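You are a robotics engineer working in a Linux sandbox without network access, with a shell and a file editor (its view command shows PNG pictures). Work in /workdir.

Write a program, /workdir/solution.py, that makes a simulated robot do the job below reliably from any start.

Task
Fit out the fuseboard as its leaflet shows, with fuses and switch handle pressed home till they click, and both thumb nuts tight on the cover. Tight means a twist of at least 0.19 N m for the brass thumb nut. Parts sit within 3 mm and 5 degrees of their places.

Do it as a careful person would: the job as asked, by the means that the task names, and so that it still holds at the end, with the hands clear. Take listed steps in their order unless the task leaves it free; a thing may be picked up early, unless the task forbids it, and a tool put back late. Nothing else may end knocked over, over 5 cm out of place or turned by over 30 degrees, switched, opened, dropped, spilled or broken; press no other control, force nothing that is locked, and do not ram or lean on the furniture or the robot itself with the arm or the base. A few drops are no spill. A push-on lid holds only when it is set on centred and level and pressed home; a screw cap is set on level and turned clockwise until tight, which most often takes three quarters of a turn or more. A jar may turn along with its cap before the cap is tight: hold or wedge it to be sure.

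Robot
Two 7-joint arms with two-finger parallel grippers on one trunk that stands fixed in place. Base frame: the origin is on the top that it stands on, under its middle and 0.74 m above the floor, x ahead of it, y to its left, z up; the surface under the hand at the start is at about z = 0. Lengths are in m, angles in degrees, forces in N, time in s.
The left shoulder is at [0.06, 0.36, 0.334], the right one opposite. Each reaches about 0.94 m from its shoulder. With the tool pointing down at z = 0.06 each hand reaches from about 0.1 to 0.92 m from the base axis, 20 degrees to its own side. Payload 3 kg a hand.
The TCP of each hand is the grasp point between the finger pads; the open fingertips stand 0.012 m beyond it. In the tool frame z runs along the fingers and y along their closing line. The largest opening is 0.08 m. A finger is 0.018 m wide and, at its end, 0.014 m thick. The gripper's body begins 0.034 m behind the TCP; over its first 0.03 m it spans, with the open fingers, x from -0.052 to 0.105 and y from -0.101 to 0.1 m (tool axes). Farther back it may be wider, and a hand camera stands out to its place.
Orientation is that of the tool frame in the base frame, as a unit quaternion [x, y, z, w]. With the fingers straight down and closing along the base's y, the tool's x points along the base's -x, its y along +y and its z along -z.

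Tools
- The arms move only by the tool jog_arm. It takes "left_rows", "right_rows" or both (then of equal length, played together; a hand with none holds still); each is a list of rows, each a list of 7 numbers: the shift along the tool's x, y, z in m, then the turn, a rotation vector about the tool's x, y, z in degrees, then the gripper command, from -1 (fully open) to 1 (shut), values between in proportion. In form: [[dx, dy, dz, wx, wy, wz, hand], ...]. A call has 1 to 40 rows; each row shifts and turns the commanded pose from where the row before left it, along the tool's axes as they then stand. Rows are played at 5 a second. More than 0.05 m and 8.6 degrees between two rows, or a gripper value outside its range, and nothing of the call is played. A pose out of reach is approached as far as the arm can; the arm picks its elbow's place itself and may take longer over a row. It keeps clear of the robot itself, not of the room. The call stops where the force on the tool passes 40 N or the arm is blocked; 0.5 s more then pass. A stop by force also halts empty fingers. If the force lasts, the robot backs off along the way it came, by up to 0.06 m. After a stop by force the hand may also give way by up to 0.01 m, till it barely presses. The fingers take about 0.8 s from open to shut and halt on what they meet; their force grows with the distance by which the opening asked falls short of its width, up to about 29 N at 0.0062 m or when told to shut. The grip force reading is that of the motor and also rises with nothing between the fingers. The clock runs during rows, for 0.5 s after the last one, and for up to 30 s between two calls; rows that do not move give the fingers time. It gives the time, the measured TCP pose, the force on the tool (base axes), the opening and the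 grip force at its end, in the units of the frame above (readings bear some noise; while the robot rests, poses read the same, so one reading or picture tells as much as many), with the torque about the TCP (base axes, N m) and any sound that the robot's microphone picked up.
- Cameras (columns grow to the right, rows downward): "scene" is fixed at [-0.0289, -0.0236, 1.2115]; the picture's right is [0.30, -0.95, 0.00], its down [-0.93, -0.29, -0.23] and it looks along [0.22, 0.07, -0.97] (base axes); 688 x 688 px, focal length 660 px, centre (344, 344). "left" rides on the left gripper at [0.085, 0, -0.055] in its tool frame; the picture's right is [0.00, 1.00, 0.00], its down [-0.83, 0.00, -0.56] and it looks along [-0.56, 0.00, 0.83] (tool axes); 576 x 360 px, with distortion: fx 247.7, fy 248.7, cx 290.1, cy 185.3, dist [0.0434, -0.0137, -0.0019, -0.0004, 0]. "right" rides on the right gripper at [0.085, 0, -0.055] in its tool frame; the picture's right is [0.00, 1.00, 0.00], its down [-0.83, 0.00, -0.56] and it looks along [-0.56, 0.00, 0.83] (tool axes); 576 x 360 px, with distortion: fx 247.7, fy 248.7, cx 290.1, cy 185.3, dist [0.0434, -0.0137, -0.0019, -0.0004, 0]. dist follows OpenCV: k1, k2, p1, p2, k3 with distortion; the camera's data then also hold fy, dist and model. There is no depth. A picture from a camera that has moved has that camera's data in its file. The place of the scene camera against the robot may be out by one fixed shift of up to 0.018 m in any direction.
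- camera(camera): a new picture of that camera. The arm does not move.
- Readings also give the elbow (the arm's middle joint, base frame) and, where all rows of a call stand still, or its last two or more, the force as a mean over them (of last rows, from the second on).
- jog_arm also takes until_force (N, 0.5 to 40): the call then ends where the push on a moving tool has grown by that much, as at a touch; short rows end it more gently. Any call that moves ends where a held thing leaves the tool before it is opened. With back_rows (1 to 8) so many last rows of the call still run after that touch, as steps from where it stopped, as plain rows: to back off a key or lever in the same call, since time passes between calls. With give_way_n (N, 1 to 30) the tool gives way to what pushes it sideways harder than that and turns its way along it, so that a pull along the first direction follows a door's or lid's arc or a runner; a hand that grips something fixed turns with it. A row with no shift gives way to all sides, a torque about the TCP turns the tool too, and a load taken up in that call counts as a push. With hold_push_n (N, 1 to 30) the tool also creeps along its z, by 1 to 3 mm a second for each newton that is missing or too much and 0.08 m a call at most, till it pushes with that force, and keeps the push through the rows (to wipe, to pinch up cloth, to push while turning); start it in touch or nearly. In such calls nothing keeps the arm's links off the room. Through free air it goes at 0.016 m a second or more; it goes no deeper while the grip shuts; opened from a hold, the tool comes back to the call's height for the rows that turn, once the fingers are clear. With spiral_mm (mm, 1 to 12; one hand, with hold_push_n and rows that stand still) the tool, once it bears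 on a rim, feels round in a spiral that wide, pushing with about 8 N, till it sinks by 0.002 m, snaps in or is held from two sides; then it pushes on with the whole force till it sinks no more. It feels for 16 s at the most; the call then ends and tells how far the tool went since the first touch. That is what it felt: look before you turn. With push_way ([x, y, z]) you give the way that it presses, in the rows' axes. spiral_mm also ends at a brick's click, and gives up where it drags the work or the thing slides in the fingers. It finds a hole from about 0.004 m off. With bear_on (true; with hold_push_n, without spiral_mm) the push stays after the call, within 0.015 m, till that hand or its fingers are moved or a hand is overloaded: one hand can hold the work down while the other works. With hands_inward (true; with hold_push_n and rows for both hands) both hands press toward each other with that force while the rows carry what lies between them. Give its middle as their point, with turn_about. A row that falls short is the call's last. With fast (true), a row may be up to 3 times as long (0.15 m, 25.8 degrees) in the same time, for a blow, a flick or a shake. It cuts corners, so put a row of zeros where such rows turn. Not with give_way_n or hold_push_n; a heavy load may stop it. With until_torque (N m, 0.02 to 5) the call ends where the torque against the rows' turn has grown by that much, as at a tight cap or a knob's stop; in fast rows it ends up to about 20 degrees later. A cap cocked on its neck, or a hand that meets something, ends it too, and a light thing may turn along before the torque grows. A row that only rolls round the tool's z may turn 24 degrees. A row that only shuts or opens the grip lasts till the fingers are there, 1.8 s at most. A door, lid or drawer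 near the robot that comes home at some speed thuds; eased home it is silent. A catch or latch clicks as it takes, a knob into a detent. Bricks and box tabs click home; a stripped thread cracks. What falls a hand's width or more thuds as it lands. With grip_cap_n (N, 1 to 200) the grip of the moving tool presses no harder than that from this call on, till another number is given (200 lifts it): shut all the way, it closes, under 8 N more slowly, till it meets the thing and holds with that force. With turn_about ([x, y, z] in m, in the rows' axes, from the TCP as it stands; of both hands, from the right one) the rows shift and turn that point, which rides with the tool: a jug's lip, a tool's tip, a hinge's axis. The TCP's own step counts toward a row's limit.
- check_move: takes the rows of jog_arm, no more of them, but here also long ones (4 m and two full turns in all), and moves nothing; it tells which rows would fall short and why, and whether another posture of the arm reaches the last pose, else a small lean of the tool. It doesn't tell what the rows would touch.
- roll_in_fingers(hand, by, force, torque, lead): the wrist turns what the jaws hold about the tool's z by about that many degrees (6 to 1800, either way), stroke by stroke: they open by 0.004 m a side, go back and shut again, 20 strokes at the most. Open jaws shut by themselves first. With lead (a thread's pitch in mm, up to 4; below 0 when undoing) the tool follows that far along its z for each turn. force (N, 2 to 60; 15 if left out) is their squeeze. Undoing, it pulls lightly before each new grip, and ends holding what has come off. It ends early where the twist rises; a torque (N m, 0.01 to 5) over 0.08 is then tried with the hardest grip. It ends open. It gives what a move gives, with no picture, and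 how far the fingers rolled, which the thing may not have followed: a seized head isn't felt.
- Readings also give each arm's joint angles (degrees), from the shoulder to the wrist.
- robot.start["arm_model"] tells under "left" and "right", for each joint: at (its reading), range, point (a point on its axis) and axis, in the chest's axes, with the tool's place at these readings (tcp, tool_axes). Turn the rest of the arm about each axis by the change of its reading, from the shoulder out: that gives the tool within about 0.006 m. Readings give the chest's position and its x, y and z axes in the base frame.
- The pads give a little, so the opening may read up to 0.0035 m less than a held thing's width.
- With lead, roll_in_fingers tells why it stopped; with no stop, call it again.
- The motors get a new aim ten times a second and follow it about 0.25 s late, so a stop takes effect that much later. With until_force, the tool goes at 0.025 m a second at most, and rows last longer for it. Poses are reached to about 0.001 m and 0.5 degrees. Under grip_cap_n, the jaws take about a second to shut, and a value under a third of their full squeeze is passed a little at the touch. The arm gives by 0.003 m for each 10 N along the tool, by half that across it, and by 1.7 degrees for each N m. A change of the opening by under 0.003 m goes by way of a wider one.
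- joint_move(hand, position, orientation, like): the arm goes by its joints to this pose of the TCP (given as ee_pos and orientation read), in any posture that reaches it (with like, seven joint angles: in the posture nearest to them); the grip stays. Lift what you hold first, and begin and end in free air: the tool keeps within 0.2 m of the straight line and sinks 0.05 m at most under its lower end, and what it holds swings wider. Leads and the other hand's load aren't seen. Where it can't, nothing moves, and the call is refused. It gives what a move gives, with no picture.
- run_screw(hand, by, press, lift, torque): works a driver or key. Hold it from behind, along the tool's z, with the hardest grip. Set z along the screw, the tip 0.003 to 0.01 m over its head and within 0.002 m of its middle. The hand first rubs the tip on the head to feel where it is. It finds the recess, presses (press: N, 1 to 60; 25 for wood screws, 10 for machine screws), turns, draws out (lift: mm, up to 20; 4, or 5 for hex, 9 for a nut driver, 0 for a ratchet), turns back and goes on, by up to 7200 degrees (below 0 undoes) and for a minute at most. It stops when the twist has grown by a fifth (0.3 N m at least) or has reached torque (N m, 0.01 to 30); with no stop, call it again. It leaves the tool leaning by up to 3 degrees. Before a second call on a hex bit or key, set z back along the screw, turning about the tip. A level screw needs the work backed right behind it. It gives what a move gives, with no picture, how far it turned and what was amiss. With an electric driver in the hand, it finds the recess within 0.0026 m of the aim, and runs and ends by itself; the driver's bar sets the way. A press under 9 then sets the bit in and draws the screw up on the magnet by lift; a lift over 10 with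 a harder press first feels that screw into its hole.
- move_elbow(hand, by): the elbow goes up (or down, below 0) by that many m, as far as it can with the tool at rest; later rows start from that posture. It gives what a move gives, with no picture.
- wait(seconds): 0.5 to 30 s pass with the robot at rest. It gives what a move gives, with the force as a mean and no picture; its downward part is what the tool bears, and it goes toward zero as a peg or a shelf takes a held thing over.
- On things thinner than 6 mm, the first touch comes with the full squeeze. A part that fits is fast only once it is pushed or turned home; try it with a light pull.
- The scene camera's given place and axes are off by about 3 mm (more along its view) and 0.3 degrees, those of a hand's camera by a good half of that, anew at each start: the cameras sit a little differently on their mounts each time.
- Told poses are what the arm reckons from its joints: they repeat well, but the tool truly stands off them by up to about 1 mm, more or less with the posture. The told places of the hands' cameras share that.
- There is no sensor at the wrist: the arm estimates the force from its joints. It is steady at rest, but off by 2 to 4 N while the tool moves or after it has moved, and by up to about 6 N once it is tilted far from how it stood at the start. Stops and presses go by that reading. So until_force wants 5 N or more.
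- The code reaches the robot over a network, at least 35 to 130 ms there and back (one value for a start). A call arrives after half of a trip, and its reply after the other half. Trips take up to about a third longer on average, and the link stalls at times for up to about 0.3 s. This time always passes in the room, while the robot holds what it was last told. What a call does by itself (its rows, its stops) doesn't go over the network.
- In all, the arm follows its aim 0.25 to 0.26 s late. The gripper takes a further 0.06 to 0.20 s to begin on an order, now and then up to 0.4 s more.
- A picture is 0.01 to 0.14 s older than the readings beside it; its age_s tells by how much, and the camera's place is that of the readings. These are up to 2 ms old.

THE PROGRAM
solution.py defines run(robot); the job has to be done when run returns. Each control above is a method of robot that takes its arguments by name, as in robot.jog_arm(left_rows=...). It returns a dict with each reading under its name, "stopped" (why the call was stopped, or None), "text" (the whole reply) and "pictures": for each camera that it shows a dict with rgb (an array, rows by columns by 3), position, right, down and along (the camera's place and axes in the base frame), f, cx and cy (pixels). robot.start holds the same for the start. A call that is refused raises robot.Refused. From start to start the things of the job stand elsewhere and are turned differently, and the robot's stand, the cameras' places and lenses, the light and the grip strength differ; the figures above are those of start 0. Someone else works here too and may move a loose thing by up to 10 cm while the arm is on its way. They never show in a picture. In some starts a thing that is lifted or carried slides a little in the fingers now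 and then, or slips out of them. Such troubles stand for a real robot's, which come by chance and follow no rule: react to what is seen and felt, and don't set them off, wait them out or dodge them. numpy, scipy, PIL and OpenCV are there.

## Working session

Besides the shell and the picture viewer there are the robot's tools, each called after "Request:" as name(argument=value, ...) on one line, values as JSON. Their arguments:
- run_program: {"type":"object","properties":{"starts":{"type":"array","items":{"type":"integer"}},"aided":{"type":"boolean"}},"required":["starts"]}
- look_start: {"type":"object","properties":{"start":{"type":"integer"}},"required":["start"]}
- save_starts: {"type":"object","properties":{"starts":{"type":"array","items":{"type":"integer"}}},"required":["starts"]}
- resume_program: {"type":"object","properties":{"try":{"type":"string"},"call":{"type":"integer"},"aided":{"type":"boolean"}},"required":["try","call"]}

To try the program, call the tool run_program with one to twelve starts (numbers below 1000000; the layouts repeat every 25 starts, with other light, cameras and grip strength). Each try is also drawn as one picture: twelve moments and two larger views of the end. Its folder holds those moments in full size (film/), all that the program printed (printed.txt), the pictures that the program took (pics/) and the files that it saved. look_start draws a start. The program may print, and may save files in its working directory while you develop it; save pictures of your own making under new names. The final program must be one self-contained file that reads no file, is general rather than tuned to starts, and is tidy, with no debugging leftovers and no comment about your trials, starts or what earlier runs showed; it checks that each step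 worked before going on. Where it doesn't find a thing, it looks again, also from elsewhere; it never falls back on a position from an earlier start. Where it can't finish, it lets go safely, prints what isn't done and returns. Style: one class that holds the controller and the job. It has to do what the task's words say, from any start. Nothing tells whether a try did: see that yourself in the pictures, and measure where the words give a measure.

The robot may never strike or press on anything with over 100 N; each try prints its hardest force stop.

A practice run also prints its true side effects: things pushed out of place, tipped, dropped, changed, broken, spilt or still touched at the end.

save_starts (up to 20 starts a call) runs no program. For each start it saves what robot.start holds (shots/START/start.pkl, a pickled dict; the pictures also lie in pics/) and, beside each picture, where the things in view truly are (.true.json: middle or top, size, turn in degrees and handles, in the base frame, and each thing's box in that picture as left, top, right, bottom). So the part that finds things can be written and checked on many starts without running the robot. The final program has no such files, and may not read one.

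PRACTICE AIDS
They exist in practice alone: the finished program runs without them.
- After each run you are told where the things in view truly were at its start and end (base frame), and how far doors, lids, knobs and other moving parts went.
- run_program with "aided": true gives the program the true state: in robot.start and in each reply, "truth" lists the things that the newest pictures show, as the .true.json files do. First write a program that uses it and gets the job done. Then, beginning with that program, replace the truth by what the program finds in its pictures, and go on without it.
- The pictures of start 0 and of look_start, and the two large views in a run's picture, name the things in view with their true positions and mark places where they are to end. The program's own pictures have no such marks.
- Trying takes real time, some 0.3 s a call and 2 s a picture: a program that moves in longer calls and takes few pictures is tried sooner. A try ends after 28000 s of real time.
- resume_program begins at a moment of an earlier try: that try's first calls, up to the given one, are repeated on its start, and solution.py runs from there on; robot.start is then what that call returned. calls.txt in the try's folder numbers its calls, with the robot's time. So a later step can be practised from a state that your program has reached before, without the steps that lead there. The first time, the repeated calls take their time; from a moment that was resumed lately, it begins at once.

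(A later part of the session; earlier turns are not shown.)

```bash
cd /workdir; cat src/c_see.py src/d_find.py
```

```text
# ---------------------------------------------------------------- pictures

def make_view(picture, tool, mount, screens):
    """A picture made ready for measuring; screens are the robot's boxes.

    The mount keeps what is known of its camera: the shifts of its told place from the tool's, the error of
    its seat on the hand, and the colour in which it shows the table.
    """
    axes = Rotation.from_matrix(np.column_stack([picture["right"], picture["down"], picture["along"]]))
    mount.shifts.append(picture["position"] - (tool @ CAMERA_MOUNT)[:3, 3])
    told = frame(axes.as_matrix(), picture["position"] - np.median(mount.shifts, axis=0))
    lens = np.array([[picture["f"], 0, picture["cx"] - 0.5], [0, picture["fy"], picture["cy"] - 0.5], [0, 0, 1]])
    view = SimpleNamespace(told=told, tool=told @ inverse(CAMERA_MOUNT), mount=mount, screens=screens, lens=lens,
                           bend=np.array(picture["dist"], float), extent=np.array(picture["rgb"].shape[1::-1]) - 1)
    image = cv2.GaussianBlur(picture["rgb"].astype(np.float32), (0, 0), 0.6) + 1
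    grid = np.mgrid[4:view.extent[0]:8, 4:view.extent[1]:8].reshape(2, -1).T
    floor = on_level(view, grid, 0.0)
    greys = sample(image, grid[(floor[:, 0] > 0) & (floor[:, 0] < 0.6) & in_sight(view, floor)])
    greys = greys[np.ptp(greys, axis=1) < 0.25 * greys.max(1, initial=0)]
    if len(greys) > 150:
        mount.table = np.median(greys[:, 1]) * np.median(greys / greys[:, 1:2], axis=0)
    view.image = image / mount.table.astype(np.float32)
    view.hsv = cv2.cvtColor(cv2.GaussianBlur(view.image, (0, 0), 0.7), cv2.COLOR_RGB2HSV)
    view.glare, view.paints = image[..., :2].min(2) > 240, {}
    return view


def paint_map(view, paint):
    """How well each pixel has this paint, from 0 to 1."""
    if paint not in view.paints:
        hue, width, saturations, values = PAINTS[paint]
        h, s, v = cv2.split(view.hsv)
        if paint == "white":
            window = 2 * int(0.04 * view.lens[0, 0] / max(view.told[2, 3], 0.1)) + 1
            v = v / np.maximum(cv2.medianBlur(np.uint8(np.minimum(v, 2.5) * 100), window) / 100, 0.85)
        margins = [(width - abs((h - hue + 180) % 360 - 180)) / 5, (v / values[0] - 1) * 4, (1 - v / values[1]) * 4]
        margins += [side * (s - bound) / min(0.12, abs(bound) / 2) for side, bound in zip((1, -1), saturations)]
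        match = np.clip(np.min(margins, axis=0) + 0.5, 0, 1).astype(np.float32)
        if paint == "brass":
            reach = int(0.03 * view.lens[0, 0] / max(view.told[2, 3], 0.15))
            match = np.maximum(match, view.glare * cv2.dilate(cv2.erode(match, None), np.ones((reach, reach))))
        view.paints[paint] = match
    return view.paints[paint]


def sample(image, pixels):
    flat = pixels.reshape(-1, 2).astype(np.float32)
    rows = np.resize(flat, (len(flat) // 256 + 1, 256, 2))
    values = cv2.remap(image, rows, None, cv2.INTER_LINEAR, borderMode=cv2.BORDER_REPLICATE)
    return values.reshape((-1,) + image.shape[2:])[:len(flat)].reshape(pixels.shape[:-1] + image.shape[2:])


def camera_pose(view):
    return view.told @ view.mount.error


def project(view, points):
    camera = camera_pose(view)
    local = (points - camera[:3, 3]) @ camera[:3, :3]
    x, y = np.clip(local[..., :2] / np.maximum(local[..., 2:], 1e-6), -1.4, 1.4).T
    k1, k2, p1, p2, k3 = view.bend
    square = x * x + y * y
    scale = 1 + square * (k1 + square * (k2 + square * k3)) + 2 * (p1 * y + p2 * x)
    return np.stack([x * scale + p2 * square, y * scale + p1 * square]).T * np.diag(view.lens)[:2] + view.lens[:2, 2]


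def on_level(view, pixels, height):
    """Where the pixels' rays come down to this height."""
    flat = cv2.undistortPoints(np.array(pixels, float).reshape(-1, 1, 2), view.lens, view.bend)[:, 0]
    camera = camera_pose(view)
    rays = np.column_stack([flat, np.ones(len(flat))]) @ camera[:3, :3].T
    return camera[:3, 3] + rays * ((height - camera[2, 3]) / np.minimum(rays[:, 2:], -0.02))


def crossings(eye, points, boxes):
    """For each box and point: where the line from the eye (0) to the point (1) enters it; infinite if nowhere."""
    back = inverse(boxes[:, :4])
    start = apply(back, eye[None])
    way = apply(back, points) - start
    way[abs(way) < 1e-9] = 1e-9
    half = (boxes[:, 4, :3] + 0.8 * boxes[:, 4, 3:] - 0.2 * MM)[:, None] * np.sign(way)
    near, far = ((-half - start) / way).max(2), ((half - start) / way).min(2)
    return np.where((near < far) & (near > 0), near, np.inf)


def in_sight(view, points, screens=NOTHING):
    """Which points are in the picture and neither behind the robot nor behind the screens."""
    pixels = project(view, points)
    seen = ((pixels > 3) & (pixels < view.extent - 3)).all(1)
    if seen.any():
        eye, boxes = camera_pose(view)[:3, 3], np.concatenate([view.screens, screens])
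        middle = points[seen].mean(0)
        spread = np.linalg.norm(points[seen] - middle, axis=1).max()
        along = np.clip((boxes[:, :3, 3] - eye) @ (middle - eye) / np.sum((middle - eye) ** 2), 0, 1)
        aside = np.linalg.norm(boxes[:, :3, 3] - eye - along[:, None] * (middle - eye), axis=1)
        boxes = boxes[aside < spread + np.linalg.norm(boxes[:, 4, :3], axis=1) + 1.4 * boxes[:, 4, 3]]
        seen[seen] = (crossings(eye, points[seen], boxes) > 1).all(0)
    return seen


def outline(view, shape, pose, screens, tops_only=False):
    """The shape's edges that should show in the picture, and which of them bound its paint."""
    eye = apply(inverse(pose), camera_pose(view)[None, :3, 3])[0]
    facing = np.einsum("nij,nj->ni", shape.normals, eye - shape.points) > 0
    upward = facing & (shape.normals @ pose[2, :3] > 0.7)
    border, top = facing[:, 0] != facing[:, 1], upward[:, 0] != upward[:, 1]
    index = np.flatnonzero(border | top | shape.sharp & facing[:, 0])
    entries = crossings(eye, shape.points[index], shape.boxes)
    entries[np.arange(len(shape.boxes))[:, None] == shape.owners[index]] = np.inf
    free = (entries > 1).all(0)
    index, alone = index[free], np.isinf(entries[shape.coloured][:, free]).all(0)
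    points = apply(pose, shape.points[index])
    seen = in_sight(view, points, screens)
    share = shape.lengths[index][seen].sum() / shape.lengths[index].sum()
    index, points, alone = index[seen], points[seen], alone[seen]
    steps = np.stack([0 * points, shape.tangents[index], unit(shape.outward[index])]) @ pose[:3, :3].T * 0.1 * MM
    if tops_only:
        top = top[index] & (points[:, 2] > apply(pose, shape.corners)[:, 2].max() - 8 * MM)
        steps[2, top, 2] = 0
    pixels, along, outward = project(view, points + steps)
    normals = unit((along - pixels)[:, ::-1] * [1, -1])
    normals *= np.where(((outward - pixels) * normals).sum(1, keepdims=True) < 0, -1, 1)
    bounds = shape.painted[index] & (shape.marked[index] | (top if tops_only else border[index] & alone))
    return SimpleNamespace(
        points=points, pixels=pixels, normals=normals, share=share, bounds=bounds,
        lengths=shape.lengths[index] * np.linalg.norm(along - pixels, axis=1) / (0.1 * MM),
        crisp=(border | shape.sharp)[index])


def nearest_edges(view, edges, reach):
    """How far along its normal each edge really lies, in pixels, and how plainly it shows there (0 to 1)."""
    steps = np.arange(-reach - 1, reach + 1.01, 0.5)
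    sideways = np.array([-1, 0, 1])[:, None, None] * edges.normals[:, ::-1] * [1, -1]
    strip = sample(view.image, (edges.pixels + sideways)[:, :, None] + steps[:, None] * edges.normals[:, None])
    profile = strip.mean(0)
    across = np.linalg.norm(profile[:, 2:] - profile[:, :-2], axis=2)
    along = np.linalg.norm(strip[2] - strip[0], axis=2)[:, 2:-2] / 2
    before, peak, after = across[:, :-2], across[:, 1:-1], across[:, 2:]
    plain = np.maximum(peak - along, 0) * (peak >= before) * (peak > after)
    best = (np.sqrt(plain) * np.exp(-(steps[2:-2] / reach) ** 2)).argmax(1)
    before, peak, after, plain = (a[np.arange(len(best)), best] for a in (before, peak, after, plain))
    offset = steps[best + 2] + np.clip(0.25 * (before - after) / np.minimum(before - 2 * peak + after, -1e-6), -1, 1)
    return offset, plain ** 2 / (plain ** 2 + 0.06 ** 2)


def fit_together(views, bodies, reaches, mount_slack=1e-6, axes=np.eye(3)):
    """Moves bodies onto the pictures' edges, and with mount_slack the cameras on their mounts too.

    A body is a shape, its pose, its slack and the boxes that may hide it. A slack says how far it may be
    off: three shifts in mm and three turns in degrees, along the given axes. Gives the bodies' new poses.
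    """
    shapes, poses, slacks, screens = map(list, zip(*bodies))
    mounts = list({id(view.mount): view.mount for view in views}.values())
    prior = (np.array(slacks + [np.ones(6) * mount_slack] * len(mounts)) * np.repeat([MM, np.radians(1)], 3)).ravel()
    total = np.zeros(len(prior))
    for reach in reaches:
        pivots = [frame(axes, apply(pose, shape.centre[None])[0]) for shape, pose in zip(shapes, poses)]
        rates, errors, weights = [], [], []
        for view, k in product(views, range(len(bodies))):
            edges = outline(view, shapes[k], poses[k], screens[k])
            offset, plain = nearest_edges(view, edges, reach)
            camera = camera_pose(view)
            local = apply(inverse(camera), edges.points)
            pull = np.column_stack([edges.normals, -(edges.normals * local[:, :2]).sum(1) / local[:, 2]])
            pull *= view.lens[0, 0] / local[:, 2:]
            own = pull @ camera[:3, :3].T @ axes
            rate = np.zeros((len(pull), len(prior) // 6, 6))
            rate[:, k] = np.hstack([own, np.cross(apply(inverse(pivots[k]), edges.points), own)])
            rate[:, len(bodies) + [mount is view.mount for mount in mounts].index(True)] = -np.hstack(
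                [pull, np.cross(local, pull)])
            rates.append(rate.reshape(-1, len(prior)) * prior)
            errors.append(offset)
            weights.append(plain * edges.lengths * np.where(edges.crisp, 0.5, 0.2))
        rates, errors, weights = np.vstack(rates), np.concatenate(errors), np.concatenate(weights)
        step = np.zeros(len(prior))
        for softness in np.array([1, 0.5, 0.3, 0.25]) * reach:
            weighted = rates.T * weights / (1 + ((errors - rates @ step) / softness) ** 2) ** 2
            step = np.linalg.solve(weighted @ rates + np.eye(len(prior)), weighted @ errors - total)
        total += step
        changes = [twist(change) for change in (step * prior).reshape(-1, 6)]
        poses = [pivot @ change @ inverse(pivot) @ pose for pivot, change, pose in zip(pivots, changes, poses)]
        for mount, change in zip(mounts, changes[len(bodies):]):
            mount.error = mount.error @ change
    return poses


def fit_edges(views, shape, pose, slack, screens, reaches=(4, 3, 2, 2), axes=np.eye(3)):
    return fit_together(views, [(shape, pose, slack, screens)], reaches, axes=axes)[0]


def paint_match(view, edges, paint, shifts=np.zeros((1, 2))):
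    """For each shift of the outline: how far the paint lies just inside it and not just outside."""
    pixels, normals, lengths = edges.pixels[edges.bounds], edges.normals[edges.bounds], edges.lengths[edges.bounds]
    if len(pixels) == 0:
        return np.zeros(len(shifts))
    gap = max(1.5, 2 * MM * view.lens[0, 0] / np.linalg.norm(edges.points.mean(0) - view.told[:3, 3]))
    inside, outside = sample(paint_map(view, paint),
                             pixels + np.array([-gap, gap])[:, None, None, None] * normals + shifts[:, None])
    return (inside - outside) @ lengths / lengths.sum()


def edge_match(view, edges):
    """How much of the outline lies on edges in the picture."""
    offset, plain = nearest_edges(view, edges, 2)
    return plain / (1 + offset ** 4) @ edges.lengths / (edges.lengths.sum() + 1e-9)


def agreement(views, thing, pose, screens):
    """How well the pictures show the thing at this pose (0 to 1), and how much of it they show at all."""
    scores, shares = [0.0], [1e-6]
    for view in views:
        edges = outline(view, thing.shape, pose, screens, thing.paint == "white")
        if edges.share > 0.2:
            score = edge_match(view, edges)
            if thing.paint:
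                score = np.sqrt(score * max(paint_match(view, edges, thing.paint)[0], 0))
            scores.append(score)
            shares.append(edges.share ** 2)
    return np.average(scores, weights=shares), sum(shares)


def sweep(views, kind):
    """The pose on the table at which a large thing's patches best match all pictures, seen from above."""
    cell, origin = 5 * MM, np.array([-0.1, -0.9])
    grid = np.mgrid[0:200, 0:360].transpose(1, 2, 0) * cell + origin
    maps = {}
    for paint, height in {patch[:2] for patch in PATCHES[kind]}:
        points = np.column_stack([grid.reshape(-1, 2), np.full(grid.size // 2, height * MM)])
        total, count = np.zeros(len(points)), np.zeros(len(points))
        for view in views:
            seen = in_sight(view, points)
            total[seen] += sample(paint_map(view, paint), project(view, points[seen]))
            count += seen
        maps[paint, height] = (total / np.maximum(count, 1)).reshape(grid.shape[:2]).astype(np.float32)
    found = []
    for yaw in np.arange(0.0, 360, 4):
        local = np.mgrid[-55:56, -55:56].transpose(1, 2, 0) * cell / MM @ turn("z", yaw)[:2, :2]
        score = 0
        for paint, height, xs, ys, weight in PATCHES[kind]:
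            depth = np.minimum(local - [xs[0], ys[0]], [xs[1], ys[1]] - local).min(2)
            kernel = np.clip(depth * MM / cell + 0.5, 0, 1)
            score = score + cv2.filter2D(maps[paint, height], -1, kernel * weight / kernel.sum(),
                                         borderType=cv2.BORDER_CONSTANT)
        found.append((score.max(), shift(*grid.reshape(-1, 2)[score.argmax()]) @ turn("z", yaw)))
    return max(found, key=lambda entry: entry[0])


# ---------------------------------------------------------------- finding things

def boxes_of(things):
    return np.concatenate([np.zeros((0, 5, 4))] + [moved(thing.pose, thing.shape.boxes) for thing in things])


def centre_of(thing, pose=None):
    return apply(thing.pose if pose is None else pose, thing.shape.centre[None])[0]


def blobs(view, paint):
    """The pixels in the middle of those patches of a paint that could be a small part, or two."""
    mask = cv2.medianBlur((paint_map(view, paint) > 0.5).astype(np.uint8), 3)
    _, labels, stats, _ = cv2.connectedComponentsWithStats(mask)
    found = []
    for label in 1 + np.flatnonzero(stats[1:, cv2.CC_STAT_AREA] > 25):
        pixels = np.argwhere(labels == label)[:, ::-1]
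        middle = pixels.mean(0)
        point = on_level(view, middle, 0.02)
        area = len(pixels) * (apply(inverse(camera_pose(view)), point)[0, 2] / view.lens[0, 0] / MM) ** 2
        if 120 < area < 7000 and -0.06 < point[0, 0] < 0.85 and abs(point[0, 1]) < 1:
            spreads, ways = np.linalg.eigh(np.cov(pixels.T))
            aside = np.sqrt(spreads[1]) * ways[:, 1]
            found += [middle, middle + aside, middle - aside] if area > 3000 else [middle]
    return found


def levels_under(view, pixel, thing, fixtures):
    """The heights on which a part at this pixel could stand, on the table or a large thing; none for the label."""
    levels = []
    for fixture in fixtures:
        if fixture.kind == "board" and thing.paint == "white":
            point = apply(inverse(fixture.pose), on_level(view, pixel, DOTS[0, 2] * MM))[0]
            if abs(point[0]) < 0.16 and abs(point[1] + 0.0435) < 0.01:
                return []
        for level in LEVELS.get(fixture.kind, ()):
            point = apply(inverse(fixture.pose), on_level(view, pixel, level * MM + thing.shape.centre[2]))[0]
            if (abs(point[:2]) < fixture.shape.size[:2] / 2).all():
                levels.append(level * MM + fixture.pose[2, 3])
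    point = on_level(view, pixel, thing.shape.centre[2])
    solid_things = boxes_of([fixture for fixture in fixtures if fixture.kind != "cover"])
    return levels + [0.0] * bool(in_sight(view, point, solid_things)[0])


def guesses(view, pixel, thing, levels):
    """For each way that the part can lie at this pixel, the pose whose outline suits the paint best."""
    shape, found = thing.shape, []
    for level, rest in product(levels, shape.rests):
        height = level + centre_of(thing, rest)[2]
        centre = on_level(view, pixel, height)[0]
        size = view.lens[0, 0] / np.linalg.norm(centre - view.told[:3, 3])
        shifts = np.mgrid[-4:5, -4:5].reshape(2, -1).T * size * (3.5 if thing.paint == "white" else 2.5) * MM
        trials = []
        for yaw in np.arange(0.0, max(shape.spin, 1) if abs(rest[2, 2]) > 0.9 else 360, 18):
            turned = turn("z", yaw) @ rest
            turned = shift(*-centre_of(thing, turned)) @ turned
            edges = outline(view, shape, shift(*centre) @ turned, NOTHING, thing.paint == "white")
            scores = paint_match(view, edges, thing.paint, shifts) * min(1, edges.share / 0.7)
            trials.append((scores.max(), pixel + shifts[scores.argmax()], turned))
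        score, middle, turned = max(trials, key=lambda trial: trial[0])
        found.append((score, shift(*on_level(view, middle, height)[0]) @ turned))
    return found


def settle(views, thing, pose, screens):
    """Fits a thing that lies about at this pose; gives how well the pictures agree, and the fitted pose."""
    views = [view for view in views if in_sight(view, apply(pose, thing.shape.corners[::5])).any()]
    if not views:
        return 0.0, pose
    aloft = apply(pose, thing.shape.corners)[:, 2].min() > 4 * MM
    slack = [5, 5, 3, 4, 4, 8] if aloft else [5, 5, 0.4, 0.05, 0.05, 8]
    if thing.shape.spin == 0 and abs(pose[2, 2]) > 0.9:
        slack[5] = 0.01
    pose = fit_edges(views, thing.shape, pose, slack, screens)
    score, share = agreement(views, thing, pose, screens)
    return score * min(1, 0.5 + 0.5 * share, 0.95 + 0.02 * share) - 0.04 * (lean(pose) > 30) - 0.03 * aloft, pose


def find_parts(views, wanted, known, hunches=()):
    """Gives a pose to each wanted small part that the pictures show; a hunch is a score, a thing and a pose."""
    fixtures = [thing for thing in known if thing.kind in PATCHES]
    screens = boxes_of([thing for thing in known if thing.kind != "cover"])
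    supports = np.concatenate([boxes_of(known), TABLE])
    sorts = {(thing.kind, thing.paint): thing for thing in wanted}
    taken = [centre_of(thing) for thing in known if thing.kind not in PATCHES]
    candidates = list(hunches)
    for view, paint in product(views, sorted({thing.paint for thing in wanted})):
        for pixel in blobs(view, paint):
            explained = taken + [centre_of(thing, pose) for score, thing, pose in candidates if score > 0.75]
            if any(np.linalg.norm(on_level(view, pixel, point[2]) - point) < 0.014 for point in explained):
                continue
            rough = [(score, thing, pose) for thing in sorts.values() if thing.paint == paint
                     for score, pose in guesses(view, pixel, thing, levels_under(view, pixel, thing, fixtures))]
            rough.sort(key=lambda entry: -entry[0])
            for score, thing, pose in rough[:5]:
                if score > max(0.3, 0.6 * rough[0][0]):
                    score, pose = settle(views, thing, pose, screens)
                    gap = clearance(moved(pose, thing.shape.boxes), supports)
                    candidates.append((score - 0.2 * (gap < -7 * MM or gap > 5 * MM), thing, pose))
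    for score, sort, pose in sorted(candidates, key=lambda entry: -entry[0]):
        free = [thing for thing in wanted
                if thing.pose is None and (thing.kind, thing.paint) == (sort.kind, sort.paint)]
        centre = centre_of(sort, pose)
        if free and score > GOOD_MATCH and all(np.linalg.norm(centre - point) > 0.021 for point in taken):
            thing = min(free, key=lambda thing: thing is not sort)
            thing.pose, thing.score = pose, score
            taken.append(centre)
    return candidates


def read_label(views, board):
    """The colour that the board's label gives for each way; None while a dot has not been in sight."""
    order = []
    for dot in apply(board.pose, DOTS * MM):
        showing = [view for view in views if in_sight(view, dot[None], boxes_of([board]))[0]]
        if not showing:
            return None
        view = min(showing, key=lambda view: np.linalg.norm(view.told[:3, 3] - dot))
        pixels = project(view, dot + rim(1.5, 1.5, 1.5, 0))
        hue, saturation, _ = cv2.cvtColor(sample(view.image, pixels).mean(0)[None, None], cv2.COLOR_RGB2HSV)[0, 0]
        order.append("white" if saturation < 0.25 else min(
            ("red", "yellow", "green", "blue"), key=lambda paint: abs((PAINTS[paint][0] - hue + 180) % 360 - 180)))
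    return order


def shading(view, pixels):
    """How the brightness changes within pairs of pixels, as a unit vector to compare with others."""
    ends = np.log(sample(view.image, pixels).sum(-1) + 0.2)
    return unit(np.tanh(4 * (ends[..., 0] - ends[..., 1])))


def surface_of(view, shape, pose):
    """Pairs of neighbouring points on the faces that a thing shows, and the shading that it has there."""
    eye, pixels = camera_pose(view)[:3, 3], project(view, apply(pose, shape.corners))
    low, high = np.maximum(pixels.min(0), 0), np.minimum(pixels.max(0), view.extent)
    grid = np.mgrid[low[0]:high[0]:2, low[1]:high[1]:2].transpose(1, 2, 0)
    rays = np.column_stack([cv2.undistortPoints(grid.reshape(-1, 1, 2), view.lens, view.bend)[:, 0],
                            np.ones(grid.size // 2)]) @ camera_pose(view)[:3, :3].T
    depths = np.minimum(crossings(eye, eye + rays, moved(pose, shape.boxes[shape.coloured])).min(0), 1)
    points = eye + rays * depths[:, None]
    shown = ((depths < 1) & in_sight(view, points)).reshape(grid.shape[:2])
    index = np.where(cv2.erode(shown.astype(np.uint8), np.ones((5, 5))), np.arange(shown.size).reshape(shown.shape), -1)
    pairs = np.hstack([[index[1:].ravel(), index[:-1].ravel()], [index[:, 1:].ravel(), index[:, :-1].ravel()]]).T
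    points = points[pairs[pairs.min(1) >= 0]]
    return SimpleNamespace(points=apply(inverse(pose), points), shading=shading(view, project(view, points)))


def fit_hold(view, shape, hold):
    """Where a thing sits in the fingers, given about where, and how it is turned."""
    return inverse(view.tool) @ fit_edges([view], shape, view.tool @ hold, [1, 0.5, 1, 0.02, 0.02, 0.02], NOTHING,
                                          (4, 3, 2, 2), view.tool[:3, :3])


def slide_in_fingers(view, thing):
    """How a held thing has slid and swung since its surface was noted, and how well that explains the picture."""
    swings = [0, *np.outer([2, 4, 7, 11, 16, 24], [1, -1]).ravel()]
    x, z, swing = np.array(list(product(range(-12, 13), range(-8, 17), swings))).T
    tool, slides = view.tool, shift(x * MM, 0, z * MM) @ turn("y", swing)
    edges = outline(view, thing.shape, tool @ thing.hold, NOTHING)
    pixels = project(view, apply(tool @ slides @ inverse(tool), edges.points))
    inner, outer = (sample(view.image, pixels + side * edges.normals) for side in (-1.5, 1.5))
    contrast = ((inner - outer) ** 2).sum(-1) * ((pixels > 0) & (pixels < view.extent)).all(-1)
    scores = np.average(contrast / (contrast + 0.15 ** 2), 1, edges.lengths * (1 + edges.bounds))
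    scores += 0.04 * (swing == 0) + 0.04 * (abs(x) + abs(z) + abs(swing) == 0) - 0.003 * np.hypot(x, z)
    likely = np.argsort(-scores - (swing == 0) * (np.hypot(x, z) < 1.5))[:250]
    points = apply(tool @ slides[likely] @ thing.hold, thing.surface.points.reshape(-1, 3))
    alike = shading(view, project(view, points).reshape(len(likely), -1, 2, 2)) @ thing.surface.shading
    best = (scores[likely] + alike).argmax()
    return slides[likely[best]], alike[best]


# ---------------------------------------------------------------- grasps

def crowding(gaps):
    """The cost of a hand that comes so near to something."""
    return np.where(gaps < 2.4 * MM, np.inf, 2 * np.maximum(1 - gaps / (8 * MM), 0) ** 2)


def grasps_on(shape, pose, pitch, makeshift):
    """For each line along which the fingers can close on a thing: tool poses, their costs and the thing's width.

    Makeshift grasps use the spare grips too, and may close askew, so that the thing turns into line with the
    fingers: span is the opening that clears it before that, and holds say where it is in the fingers afterwards.
    """
    is_round, own = shape.spin == 0, moved(pose, shape.boxes)
    for grip in shape.grips:
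        block, (half_x, half_y, half_z) = pose @ grip.pose, grip.half
        closing, width = block[:3, 1], 2 * half_y * MM
        if abs(closing[2]) > (0.14 if is_round else 0.3) or grip.spare and not makeshift:
            continue
        down = unit(closing[2] * closing - [0, 0, 1])
        tool = frame(np.column_stack([np.cross(closing, down), closing, down]), block[:3, 3]) @ turn("y", pitch)
        across, along = np.mgrid[-9:10:1.5, -18:4:1.5].reshape(2, -1) * MM
        tools = tool @ shift(across, 0, along)
        x, z = np.mgrid[-1:1:21j, -1:1:13j].reshape(2, -1) * [[4 if is_round else min(half_x, 20) - 1], [half_z - 0.5]]
        face = apply(inverse(tools) @ block, np.column_stack([x, 0 * x, z]) * MM) / MM
        touched = (abs(face[..., 0]) <= 9) & (abs(face[..., 2] - 3) <= 9)
        area = touched.mean(1) * np.ptp(z) * (20 if is_round else np.ptp(x))
        off_centre = touched @ x / np.maximum(touched.sum(1), 1)
        costs = 2 * (1 - np.minimum(area, 220) / 220) + (off_centre / 5) ** 2 + (across / (15 * MM)) ** 2 + grip.spare
        hand = hand_boxes(width)
        costs += crowding(np.minimum(clearance(moved(tools, hand[4:]), own),
                                     clearance(moved(tools, hand[:4]), own[grip.jutting]) + 1.5 * MM))
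        usable = (area > 60) & np.isfinite(costs)
        tools, costs = tools[usable], costs[usable]
        for skew in (0, 12, -12, 24, -24, 36, -36) if makeshift and not is_round else (0,):
            radians = np.radians(abs(skew))
            span = width / np.cos(radians) + np.tan(radians) * (0.018 + 0.0003 * abs(pitch))
            if usable.any() and span < 0.07:
                turned = frame(turn("z", skew)[:3, :3] @ tools[:, :3, :3], tools[:, :3, 3])
                tight = clearance(moved(turned, hand_boxes(span + 0.005)), own) < 1 * MM if skew else False
                yield SimpleNamespace(tools=turned, holds=inverse(tools) @ pose, width=width, span=span,
                                      costs=np.where(tight, np.inf, costs + (skew != 0) + abs(skew) / 20))
```

```bash
cd /workdir; sed -n 1,480p src/e_class.py
```

```text
# ---------------------------------------------------------------- the job

# The steps in the leaflet's order: the kind of part, and where along the board it goes (mm).
STEPS = {**{f"the {kind} of way {way}": (kind, x) for kind in ("shield", "carrier") for way, x in enumerate(WAYS, 1)},
         "the switch handle": ("handle", 130.0), "the cover": ("cover", np.mean(STUDS)),
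         "the first thumb nut": ("nut", STUDS[0]), "the second thumb nut": ("nut", STUDS[1])}
# Shields and carriers have the colours that the board's label gives for their ways.
OWN_PAINTS = {"handle": "orange", "cover": "brown", "nut": "brass"}
# Where each part's foot sits on the board, how far above that it may first touch (mm), and whether it clicks.
SEATS = {"shield": (58.5, 13, False), "carrier": (63.7, 11, True), "handle": (70.5, 10.5, True),
         "cover": (58.5, 61, False), "nut": (114.3, 5, False)}
# Spots on the left half of the table to look down on, and for each new search a set of its own.
SURVEYS = [[(0.14, 0.66), (0.38, 0.52), (0.44, 0.2), (0.2, 0.08)],
           [(0.0, 0.62), (0.35, 0.76), (0.58, 0.55), (0.33, 0.34), (0.55, 0.12), (0.1, 0.12), (0.3, 0.0)]]
# Till the table has been surveyed, the arms keep above all that may stand on it and off the wall behind it.
UNSEEN = np.array([box((-100, 900), (-1200, 1200), (0, 270)), box((770, 1500), (-1500, 1500), (0, 1500))])
HOVER_HEIGHT = 0.185
# How far the arm gives under each newton when it presses down.
GIVE = 0.45 * MM
PITCHES = sorted({0.0, *np.outer([1, -1], [10, 20, 28, 33, 40, 48, 52, 56]).ravel()}, key=abs)
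# Turning a nut: the height of the TCP, the opening between strokes, the squeeze (N), the degrees that run it
# down to the cover, and the twist to be felt at the end (N m).
NUT_GRIP, NUT_OPENING, NUT_SQUEEZE, NUT_TURNS, NUT_TWIST = 0.1245, 0.034, 32, 2150, 0.21


def seat_for(kind, x):
    return shift(x * MM, 0, SEATS[kind][0] * MM)


class Fitter:
    """Drives the two arms and does the job."""

    def __init__(self, robot):
        self.robot, self.readings, self.clicked = robot, robot.start, False
        chest = np.array(robot.start["chest position"])
        self.arms = {hand: arm_chain(robot.start["arm_model"][hand], chest) for hand in HANDS}
        self.mounts = {hand: SimpleNamespace(shifts=[], error=np.eye(4), table=np.full(3, 135.0)) for hand in HANDS}
        self.aims = {hand: self.tool(hand) for hand in HANDS}
        self.openings = dict.fromkeys(HANDS, 0.08)
        self.loads, self.failures = dict.fromkeys(HANDS), dict.fromkeys(HANDS, 0)
        self.parked = {hand: self.parking(hand) for hand in HANDS}
        self.things, self.to_do, self.colours, self.unseen, self.table = [], dict(STEPS), {}, UNSEEN, None
        self.failed, self.memo, self.least_board_match = [], {}, FAINT_MATCH
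        self.board, self.cover = self.add("board"), self.add("cover", OWN_PAINTS["cover"])
        self.add("rest")
        self.add("leaflet")

    def add(self, kind, paint=None):
        self.things.append(SimpleNamespace(kind=kind, paint=paint, shape=SHAPES[kind], pose=None, seat=None,
                                           hold=None, surface=None, last=None, score=0.0, turned=0))
        return self.things[-1]

    def paint_for(self, kind, x):
        return OWN_PAINTS.get(kind) or self.colours[x]

    def lose(self, thing, near):
        thing.pose, thing.seat, thing.hold, thing.last, thing.turned = None, None, None, near, 0

    def known(self, *left_out):
        return [thing for thing in self.things if thing.pose is not None and not any(thing is o for o in left_out)]

    # ---- the robot's state

    def note(self, reply):
        """Keeps a reply's readings, and whether a part has clicked home and not popped out again since."""
        self.readings = reply
        for sound in str(reply.get("heard")).replace(",", " ").split():
            self.clicked = {"snap": True, "pop": False}.get(sound, self.clicked)
        return not reply["stopped"]

    def tool(self, hand):
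        rotation = Rotation.from_quat(self.readings[hand + "_orientation"]).as_matrix()
        return frame(rotation, self.readings[hand + "_ee_pos"])

    def posture(self, hand):
        return np.radians(self.readings[hand + "_joint angles"])

    def width(self, hand):
        return self.readings[hand + "_width"]

    def holding(self, hand):
        return self.loads[hand] is not None and self.width(hand) > 0.006

    def load_boxes(self, hand):
        load = self.loads[hand]
        return NOTHING if load is None else moved(load.hold, load.shape.boxes)

    def arm_boxes(self, hand, posture):
        arm = self.arms[hand]
        return np.concatenate([link_boxes(arm, posture[None])[0],
                               moved(tool_poses(arm, posture[None])[0], hand_boxes(self.width(hand)))])

    def body_boxes(self):
        return np.concatenate([MAST] + [arm.base for arm in self.arms.values()])

    # ---- short moves

    def command(self, hand):
        return float(np.clip(1 - self.openings[hand] / 0.04, -1, 1))

    def jog(self, hand, rows, end, **options):
        """Plays rows that should bring the tool to an end pose; False where it was stopped or fell short."""
        arrived = all(self.note(self.robot.jog_arm(**{hand + "_rows": rows[first:first + 40]}, **options))
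                      for first in range(0, len(rows), 40))
        give = 0.005 + 0.0006 * np.linalg.norm(self.readings[hand + "_wrist_force"])
        arrived = arrived and apart(self.tool(hand), end) < give and angle(self.tool(hand), end) < 6
        self.aims[hand] = end if arrived else self.tool(hand)
        return arrived

    def glide(self, hand, *poses, step=0.03, **options):
        """Moves the tool through the poses in straight lines."""
        return self.jog(hand, *jog_rows([self.aims[hand], *poses], step, self.command(hand)), **options)

    def roll(self, hand, opening, middle, degrees):
        """Sets the fingers, then turns the tool about its own axis till it stands so far clockwise of a middle pose."""
        self.openings[hand], by = opening, degrees - heading(inverse(middle) @ self.aims[hand])
        count = int(abs(by) / 24) + 1
        steps = [0] + [round(by / count, 1)] * count + [0, 0]
        rows = [[0] * 5 + [step, self.command(hand)] for step in steps]
        return self.jog(hand, rows, self.aims[hand] @ turn("z", sum(steps)))

    def grip(self, hand, opening):
        self.openings[hand] = min(opening, 0.08)
        self.note(self.robot.jog_arm(**{hand + "_rows": [[0] * 6 + [self.command(hand)]]}))

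    def in_reach(self, hand, poses):
        rows, _ = jog_rows([self.aims[hand], *poses], 0.03, self.command(hand))
        return "every row is in reach" in self.robot.check_move(**{hand + "_rows": rows[:40]})["text"]

    # ---- long moves

    def obstacles(self, hand, *left_out, other_parked=True):
        other = HANDS[hand == "left"]
        other_arm = self.arm_boxes(other, self.parked[other] if other_parked else self.posture(other))
        return np.concatenate([boxes_of(self.known(*left_out)), self.unseen, TABLE, grown(MAST, 3 * MM),
                               grown(other_arm, KEEP_OFF / 2), grown(self.arms[other].base, KEEP_OFF)])

    def room(self, hand, postures, opening, load, obstacles):
        """How far the arm, the hand and its load stay from everything, for each posture."""
        arm, gripper = self.arms[hand], hand_boxes(opening)
        tools, links = tool_poses(arm, postures), link_boxes(arm, postures)[:, 3:]
        gaps = [clearance(moved(tools, gripper), obstacles), clearance(links, obstacles) - 5 * MM,
                own_clearance(arm, postures, gripper)]
        if len(load):
            bare = np.concatenate([grown(obstacles, -KEEP_OFF / 2), self.body_boxes(), arm.links[:1]])
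            gaps.append(clearance(moved(tools, load), bare))
        return np.min(gaps, axis=0)

    def postures_for(self, hand, pose, opening, load, obstacles, margin):
        """The clear postures that reach a pose, the easiest first."""
        arm = self.arms[hand]
        if np.linalg.norm(pose[:3, 3] - arm.point[1]) > 0.95:
            return []
        postures, reached = solve_postures(arm, pose, seed_postures(arm, pose))
        postures = postures[reached & (self.room(hand, postures, opening, load, obstacles) > margin)]
        return list(postures[np.argsort(awkwardness(arm, postures))])

    def rest_posture(self, hand, toward, roll=REST_POSTURE[6]):
        x, y = np.array(toward[:2]) - self.arms[hand].point[0, :2]
        return np.array([np.arctan2(y, x) * self.arms[hand].axis[0, 2], *REST_POSTURE[1:6], roll])

    def parking(self, hand, point=None):
        """A posture out to the arm's side; given a point, the shoulder is turned and leant out of its way too."""
        posture = self.rest_posture(hand, (0.12, 2 * self.arms[hand].point[0, 1]))
        if point is not None:
            toward = self.rest_posture(hand, point)[0] - posture[0]
            swing = (toward + np.pi / 2) % np.pi - np.pi / 2
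            tilt = -0.2 * np.sign(np.cos(toward - swing))
            shoulder = np.clip(posture[0] + swing, -2.7, 2.7)
            posture[:6] = shoulder, tilt, posture[0] - shoulder, 2.15 - tilt * np.cos(swing), 0, 1.55
        return posture

    def detours(self, hand, start, goal):
        """Lists of postures to pass through on the way from one posture to another, the most direct first."""
        arm, ends = self.arms[hand], np.array([start, goal])
        tools = tool_poses(arm, ends)
        a, b = (self.rest_posture(hand, tool[:3, 3], end[6]) for tool, end in zip(tools, ends))
        ahead = self.rest_posture(hand, (1, arm.point[0, 1]), ends[:, 6].mean())
        middles = [[], [ends.sum(0) / 3 + (a + b) / 6], [(a + b) / 2], [a], [b], [a, b], [ahead], [a, ahead, b]]
        yield from middles
        for height in (0.12, 0.25):
            up, over = solve_postures(arm, raised(tools, height), ends)[0]
            for middle in middles:
                yield from ([up, *middle], [*middle, over], [up, *middle, over])
        for scatter in np.random.default_rng(0).normal(0, 0.5, (20, 7)):
            for end, rest in ((start, a), (goal, b)):
                aside = np.clip((end + rest) / 2 + scatter, *(arm.limits + [0.2, -0.2]).T)
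                yield [aside, a, b] if end is start else [a, b, aside]

    def route(self, hand, goal):
        """Postures between which the arm can go straight, by its joints, to the goal; None if there are none."""
        start, legs = self.posture(hand), {}
        setting = self.width(hand), self.load_boxes(hand), self.obstacles(hand, other_parked=False)

        def is_clear(p, q, margin):
            if (*p, *q) not in legs:
                legs[(*p, *q)] = self.room(hand, np.linspace(p, q, 32), *setting)
            gaps = legs[(*p, *q)]
            first, last = gaps[0] if p is start else np.inf, gaps[-1] if q is goal else np.inf
            return gaps.min() > min(margin, first - 2 * MM, max(last - 2 * MM, 0))

        for margin in (0.018, 0.008):
            for vias in self.detours(hand, start, goal):
                path = [start, *vias, goal]
                if all(is_clear(p, q, margin) for p, q in zip(path, path[1:])):
                    return path
        return None

    def swing_to(self, hand, posture, tool):
        """Goes by the joints; gives whether the arm got there, or None where the robot refuses."""
        try:
            arrived = self.note(self.robot.joint_move(
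                hand=hand, position=tool[:3, 3].tolist(), like=np.degrees(posture).tolist(),
                orientation=Rotation.from_matrix(tool[:3, :3]).as_quat().tolist()))
        except self.robot.Refused:
            return None
        self.aims[hand] = tool if arrived else self.tool(hand)
        return arrived

    def travel(self, hand, goal):
        """Takes the arm to a posture; False where it found no way, was stopped or lost its load.

        Near the other arm the robot refuses joint moves sooner than rows, so short stretches there are jogged.
        """
        if self.tool(hand)[2, 3] < HOVER_HEIGHT - 0.02:
            self.glide(hand, raised(self.aims[hand], HOVER_HEIGHT - self.aims[hand][2, 3]), until_force=15)
        path = self.route(hand, goal)
        if path is None:
            return False
        legs = [(start, end) for start, end in zip(path, path[1:]) if abs(end - start).max() > 0.01]
        while legs:
            start, end = legs.pop(0)
            tools = tool_poses(self.arms[hand], np.linspace(start, end, 21))
            points = tools[:, :3, 3]
            swerve = np.linalg.norm(points - np.linspace(points[0], points[-1], 21), axis=1).max()
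            straight = swerve < 0.16 and points[:, 2].min() > points[[0, -1], 2].min() - 0.04
            arrived = self.swing_to(hand, end, tools[-1]) if straight else None
            if arrived is None and abs(end - start).max() > 0.35:
                legs[:0] = [(start, (start + end) / 2), ((start + end) / 2, end)]
            elif arrived is None:
                arrived = self.in_reach(hand, tools[10::10]) and self.glide(hand, *tools[10::10])
            if arrived is not None and not arrived:
                return False
        return True

    def is_parked(self, hand):
        return abs(self.posture(hand) - self.parked[hand])[:6].max() < 0.25

    def park(self, hand):
        return self.is_parked(hand) or self.travel(hand, self.parked[hand])

    def make_way_for(self, hand):
        other = HANDS[hand == "left"]
        if not (self.park(other) or self.park(hand) and self.park(other)):
            raise RuntimeError(f"the {other} arm can't get out of the way")

    # ---- looking

    def view_from(self, hand, picture):
        other = HANDS[hand == "left"]
        screens = [moved(self.tool(hand), hand_boxes(self.width(hand))[:4]), self.body_boxes(),
                   self.arm_boxes(hand, self.posture(hand))[:5], self.arm_boxes(other, self.posture(other))]
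        return make_view(picture, self.tool(hand), self.mounts[hand], np.concatenate(screens))

    def look(self, hand):
        return self.view_from(hand, self.robot.camera(camera=hand)["pictures"][hand])

    def look_from(self, hand, poses):
        """A list with the view from the first of these tool poses that the hand gets to, or an empty one."""
        self.make_way_for(hand)
        setting = self.width(hand), self.load_boxes(hand), self.obstacles(hand)
        for pose in poses:
            for posture in self.postures_for(hand, pose, *setting, 0.012)[:1]:
                if self.travel(hand, posture):
                    return [self.look(hand)]
        return []

    def look_down(self, hand, spot, distance, swing=0.0):
        x, y = np.array(spot[:2]) - self.arms[hand].point[0, :2]
        facing = np.degrees(np.arctan2(y, x)) + swing
        return self.look_from(hand, [aim_camera((*spot[:2], 0), distance + farther, facing, pitch)
                                     for farther, pitch in ((0, 34), (0, 50), (0.08, 34), (0, 15), (0.1, 0))])

    def look_round(self, spots, swing=0.0):
        views = []
        for hand, side in zip(HANDS, (1, -1)):
            self.grip(hand, 0.0)
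            for x, y in spots:
                views += self.look_down(hand, (x, y * side), 0.42, swing * side)
            views += self.look_from(hand, [aim_camera((0.68, 0.1 * side, 0.1), 0.52, -15 * side, -10)])
        return views

    def look_at_board(self, hand):
        views = []
        for yaw in heading(self.board.pose) + np.array([0, 180]):
            views += self.look_from(hand, [aim_camera(centre_of(self.board), distance, yaw + aside, pitch) for
                                           aside in (0, 45, -45) for distance, pitch in ((0.24, 0), (0.3, 30))])
        return views

    def move_board(self, pose):
        """Takes over a measured pose of the board, as far as it can have moved on the table."""
        self.board.pose = shift(*pose[:2, 3]) @ turn("z", heading(pose))
        for thing in self.things:
            if thing.seat is not None:
                thing.pose = self.board.pose @ thing.seat

    def find_large(self, views, thing):
        """Finds the board, the cover, the rest or the leaflet in pictures taken from high up."""
        score, pose = sweep(views, thing.kind)
        if score > LEAST_SWEEP[thing.kind]:
            thing.pose = fit_edges(views, thing.shape, pose, [10, 10, 0.01, 0.01, 0.01, 4], NOTHING, (6, 5, 4, 3, 2))
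            if thing is self.board:
                self.move_board(thing.pose)

    def calibrate(self, views):
        """Fits the cameras' mounts together with the board and the small parts."""
        things = [thing for thing in self.known() if thing is self.board or thing.kind not in PATCHES]
        bodies = [(thing.shape, thing.pose, [5, 5, 0.01, 0.01, 0.01, 4], boxes_of(self.known(thing, self.cover)))
                  for thing in things]
        for thing, pose in zip(things, fit_together(views, bodies, (5, 4, 3, 3, 2, 2), [1.5, 1.5, 2.5, 0.3, 0.3, 0.3])):
            thing.pose = pose

    def observe(self, views):
        """Checks the loose things that these pictures show against them, and looks for those that are missing."""
        eyes, doubtful, faint = np.array([view.told[:3, 3] for view in views]), [], []
        for thing in self.known():
            if thing.paint and thing.seat is None:
                screens, before = boxes_of(self.known(thing, self.cover)), thing.pose
                near = np.linalg.norm(eyes - centre_of(thing), axis=1).min() < (0.33 if len(views) == 1 else 0.7)
                if near and agreement(views, thing, thing.pose, screens)[1] > (0.15 if thing is self.cover else 0.5):
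                    thing.score, thing.pose = settle(views, thing, thing.pose, screens)
                    if thing.score < (FAINT_MATCH if thing is self.cover else SURE_MATCH):
                        doubtful.append((thing.score, thing, thing.pose))
                        faint += [(thing, before)] if thing.score > FAINT_MATCH else []
                        self.lose(thing, centre_of(thing, before))
        missing = [thing for thing in self.things if thing.pose is None and thing.hold is None]
        find_parts(views, [thing for thing in missing if thing.kind not in PATCHES], self.known(), doubtful)
        for thing, before in faint:
            if thing.pose is None and clearance(moved(before, thing.shape.boxes), boxes_of(self.known())) > -8 * MM:
                thing.pose = before
        for thing in missing:
            if thing.kind in PATCHES and len(views) > 1:
                self.find_large(views, thing)

    def survey(self):
        """Finds everything, calibrates the cameras and reads the ways' colours off the board's label."""
        views = [self.view_from(hand, self.robot.start["pictures"][hand]) for hand in HANDS]
        for spots in SURVEYS:
            views += self.look_round(spots)
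            self.observe(views)
            if len(self.known()) == len(self.things):
                break
        if self.board.pose is None:
            raise RuntimeError("the fuseboard is nowhere to be seen")
        self.unseen = UNSEEN.copy()
        self.unseen[0, :4] = raised(UNSEEN[0, :4], -0.2)
        self.calibrate(views)
        for hand in HANDS[::-1]:
            views += self.look_at_board(hand)
        self.calibrate(views)
        order = read_label(views, self.board)
        if order is None:
            raise RuntimeError("the fuseboard's label can't be read")
        self.colours = dict(zip(WAYS, order))
        for kind, x in STEPS.values():
            if kind != "cover":
                self.add(kind, self.paint_for(kind, x))
        self.observe(views)
        if any(thing.pose is None for thing in self.things):
            views += self.look_round(SURVEYS[1], 40)
            self.observe(views)
        self.calibrate(views)
        self.fence_in()

    def fence_in(self):
        """Takes the table to reach as far as the things on it, with the wall behind and other tables beside it."""
        corners = np.vstack([apply(thing.pose, thing.shape.corners)[:, :2] for thing in self.known()])
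        (_, right), (far, left) = corners.min(0) / MM, corners.max(0) / MM
        self.table = ConvexHull(corners)
        self.unseen = np.array([box((max(far + 40, 760), 1500), (-1500, 1500), (0, 1500)),
                                box((550, 1500), (left + 150, 1500), (0, 280)),
                                box((550, 1500), (-1500, right - 150), (0, 280))])

    def search(self, wanted):
        """Looks for lost things round the places where they were last, then everywhere till a wanted one is found."""
        for thing in self.things:
            if thing.pose is None and thing.last is not None:
                hand = HANDS[int(thing.last[1] < 0)]
                self.grip(hand, 0.0)
                views = [view for swing in (-50, 50) for view in self.look_down(hand, thing.last, 0.38, swing)]
                self.observe(views or [self.look(hand)])
                thing.last = None
        for spots, swing in zip(SURVEYS * 2, (0, 0, 60, -60)):
            if any(thing.pose is not None for thing in wanted):
                return
            self.observe(self.look_round(spots, swing))
        if all(thing.pose is None for thing in wanted):
            raise RuntimeError(f"no {wanted[0].paint} {wanted[0].kind} is to be seen")

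    # ---- planning

    def hovers(self, low, height):
        """Poses at this height above a low one: straight back or up, else away from the nearer base and tilted."""
        outward = min(((low[:3, 3] - arm.point[0]) * [1, 1, 0] for arm in self.arms.values()), key=np.linalg.norm)
        backward = np.array([0, 0, 1]) - low[:3, 2]
        yield shift(*backward / backward[2] * height) @ low
        yield raised(low, height)
        for aside, (out, tilt) in product((0, 50, -50), ((0.06, 0), (0.12, 0), (0.04, 20), (0.1, 30))):
            way = turn("z", aside)[:3, :3] @ unit(outward)
            tilted = Rotation.from_rotvec(np.cross([0, 0, 1], way) * np.radians(tilt)).as_matrix()
            yield frame(tilted @ low[:3, :3], low[:3, 3] + way * out + [0, 0, height])

    def descent(self, hand, pose, rise, opening, load, obstacles):
        """A way down to a tool pose, straight for the last rise: the hover above it, and what it all costs."""
        if any(hand == other and apart(pose, missed) < 0.02 and angle(pose, missed) < 7
               for other, missed in self.failed):
            return None
        arm, low = self.arms[hand], raised(pose, rise)
        hanging = (pose[2, 3] - moved(pose, load)[:, 2, 3] + load[:, 4, 2]).max(initial=0.012)
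        height = max(HOVER_HEIGHT, 0.14 + hanging, low[2, 3] + 0.03) - low[2, 3]

        def follow(posture, start, end, carried):
            postures, reached = solve_postures(arm, between(start, end, np.linspace(0, 1, 7)),
                                               np.tile(posture, (7, 1)), 20)
            smooth = reached.all() and abs(np.diff(postures, axis=0)).max() < 0.4
            gaps = self.room(hand, postures, opening, carried, obstacles) if smooth else np.zeros(1)
            return postures, gaps

        for posture in self.postures_for(hand, pose, opening, NOTHING, obstacles, 2 * MM)[:2]:
            lower, gaps = follow(posture, pose, low, NOTHING)
            for style, hover in enumerate(self.hovers(low, height) if gaps.min() > 2 * MM else ()):
                upper, gaps = follow(lower[-1], low, hover, load)
                if gaps.min() > 2 * MM and gaps[-1] > 0.012:
                    cost = 0.5 * awkwardness(arm, np.vstack([lower, upper])).max() + 0.1 * min(style, 4)
                    return SimpleNamespace(pose=pose, low=low, hover=hover, cost=cost, posture=upper[-1],
                                           lowest=lower[0])
        return None

    def remembered(self, key, pose, work_out):
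        """Saves working out the same thing twice within one round of planning."""
        key = (key, *pose[:3].round(4).ravel())
        if key not in self.memo:
            self.memo[key] = work_out()
        return self.memo[key]

    def free_grasps(self, thing, pose, pitch, makeshift, around):
        """The grasps on a thing that leave room for the hand, with the best few tool poses of each."""
        grasps = []
        for grasp in grasps_on(thing.shape, pose, pitch, makeshift):
            tight, roomy = (crowding(clearance(moved(grasp.tools, hand_boxes(grasp.span + gap)), around, 0.01)) + cost
                            for gap, cost in ((0.005, 0.7), (0.011, 0)))
            costs = grasp.costs + np.minimum(tight, roomy) + abs(pitch) / 20
            few = np.argsort(costs)[:min(40, np.isfinite(costs).sum())]
            if len(few):
                grasp.openings = grasp.span + np.where(tight < roomy, 0.005, 0.011)[few]
                grasp.tools, grasp.holds, grasp.costs = grasp.tools[few], grasp.holds[few], costs[few]
                grasps.append(grasp)
        return grasps

    def plan(self, thing, pose, targets, rise, most_slant, makeshift=False):
        """The cheapest way to take a thing from a pose to one of the targets: hand, grasp and both descents."""
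        bases = [grown(arm.base, KEEP_OFF) for arm in self.arms.values()]
        around = np.concatenate([boxes_of(self.known(thing)), TABLE, grown(MAST, 3 * MM), *bases])
        obstacles = {hand: self.obstacles(hand, thing) for hand in HANDS}
        best = hopeless = SimpleNamespace(cost=np.inf)

        def way_down(hand, tool, height, opening, hold):
            load = moved(hold, thing.shape.boxes)
            return self.remembered((hand, opening), tool, lambda: self.descent(
                hand, tool, height, opening, load, obstacles[hand])) or hopeless

        for pitch in PITCHES:
            if abs(pitch) / 20 + 0.5 > best.cost:
                break
            options = []
            for grasp, target in product(self.remembered((pitch, makeshift, id(thing)), pose, lambda: self.free_grasps(
                    thing, pose, pitch, makeshift, around)), targets):
                places = target @ inverse(grasp.holds)
```

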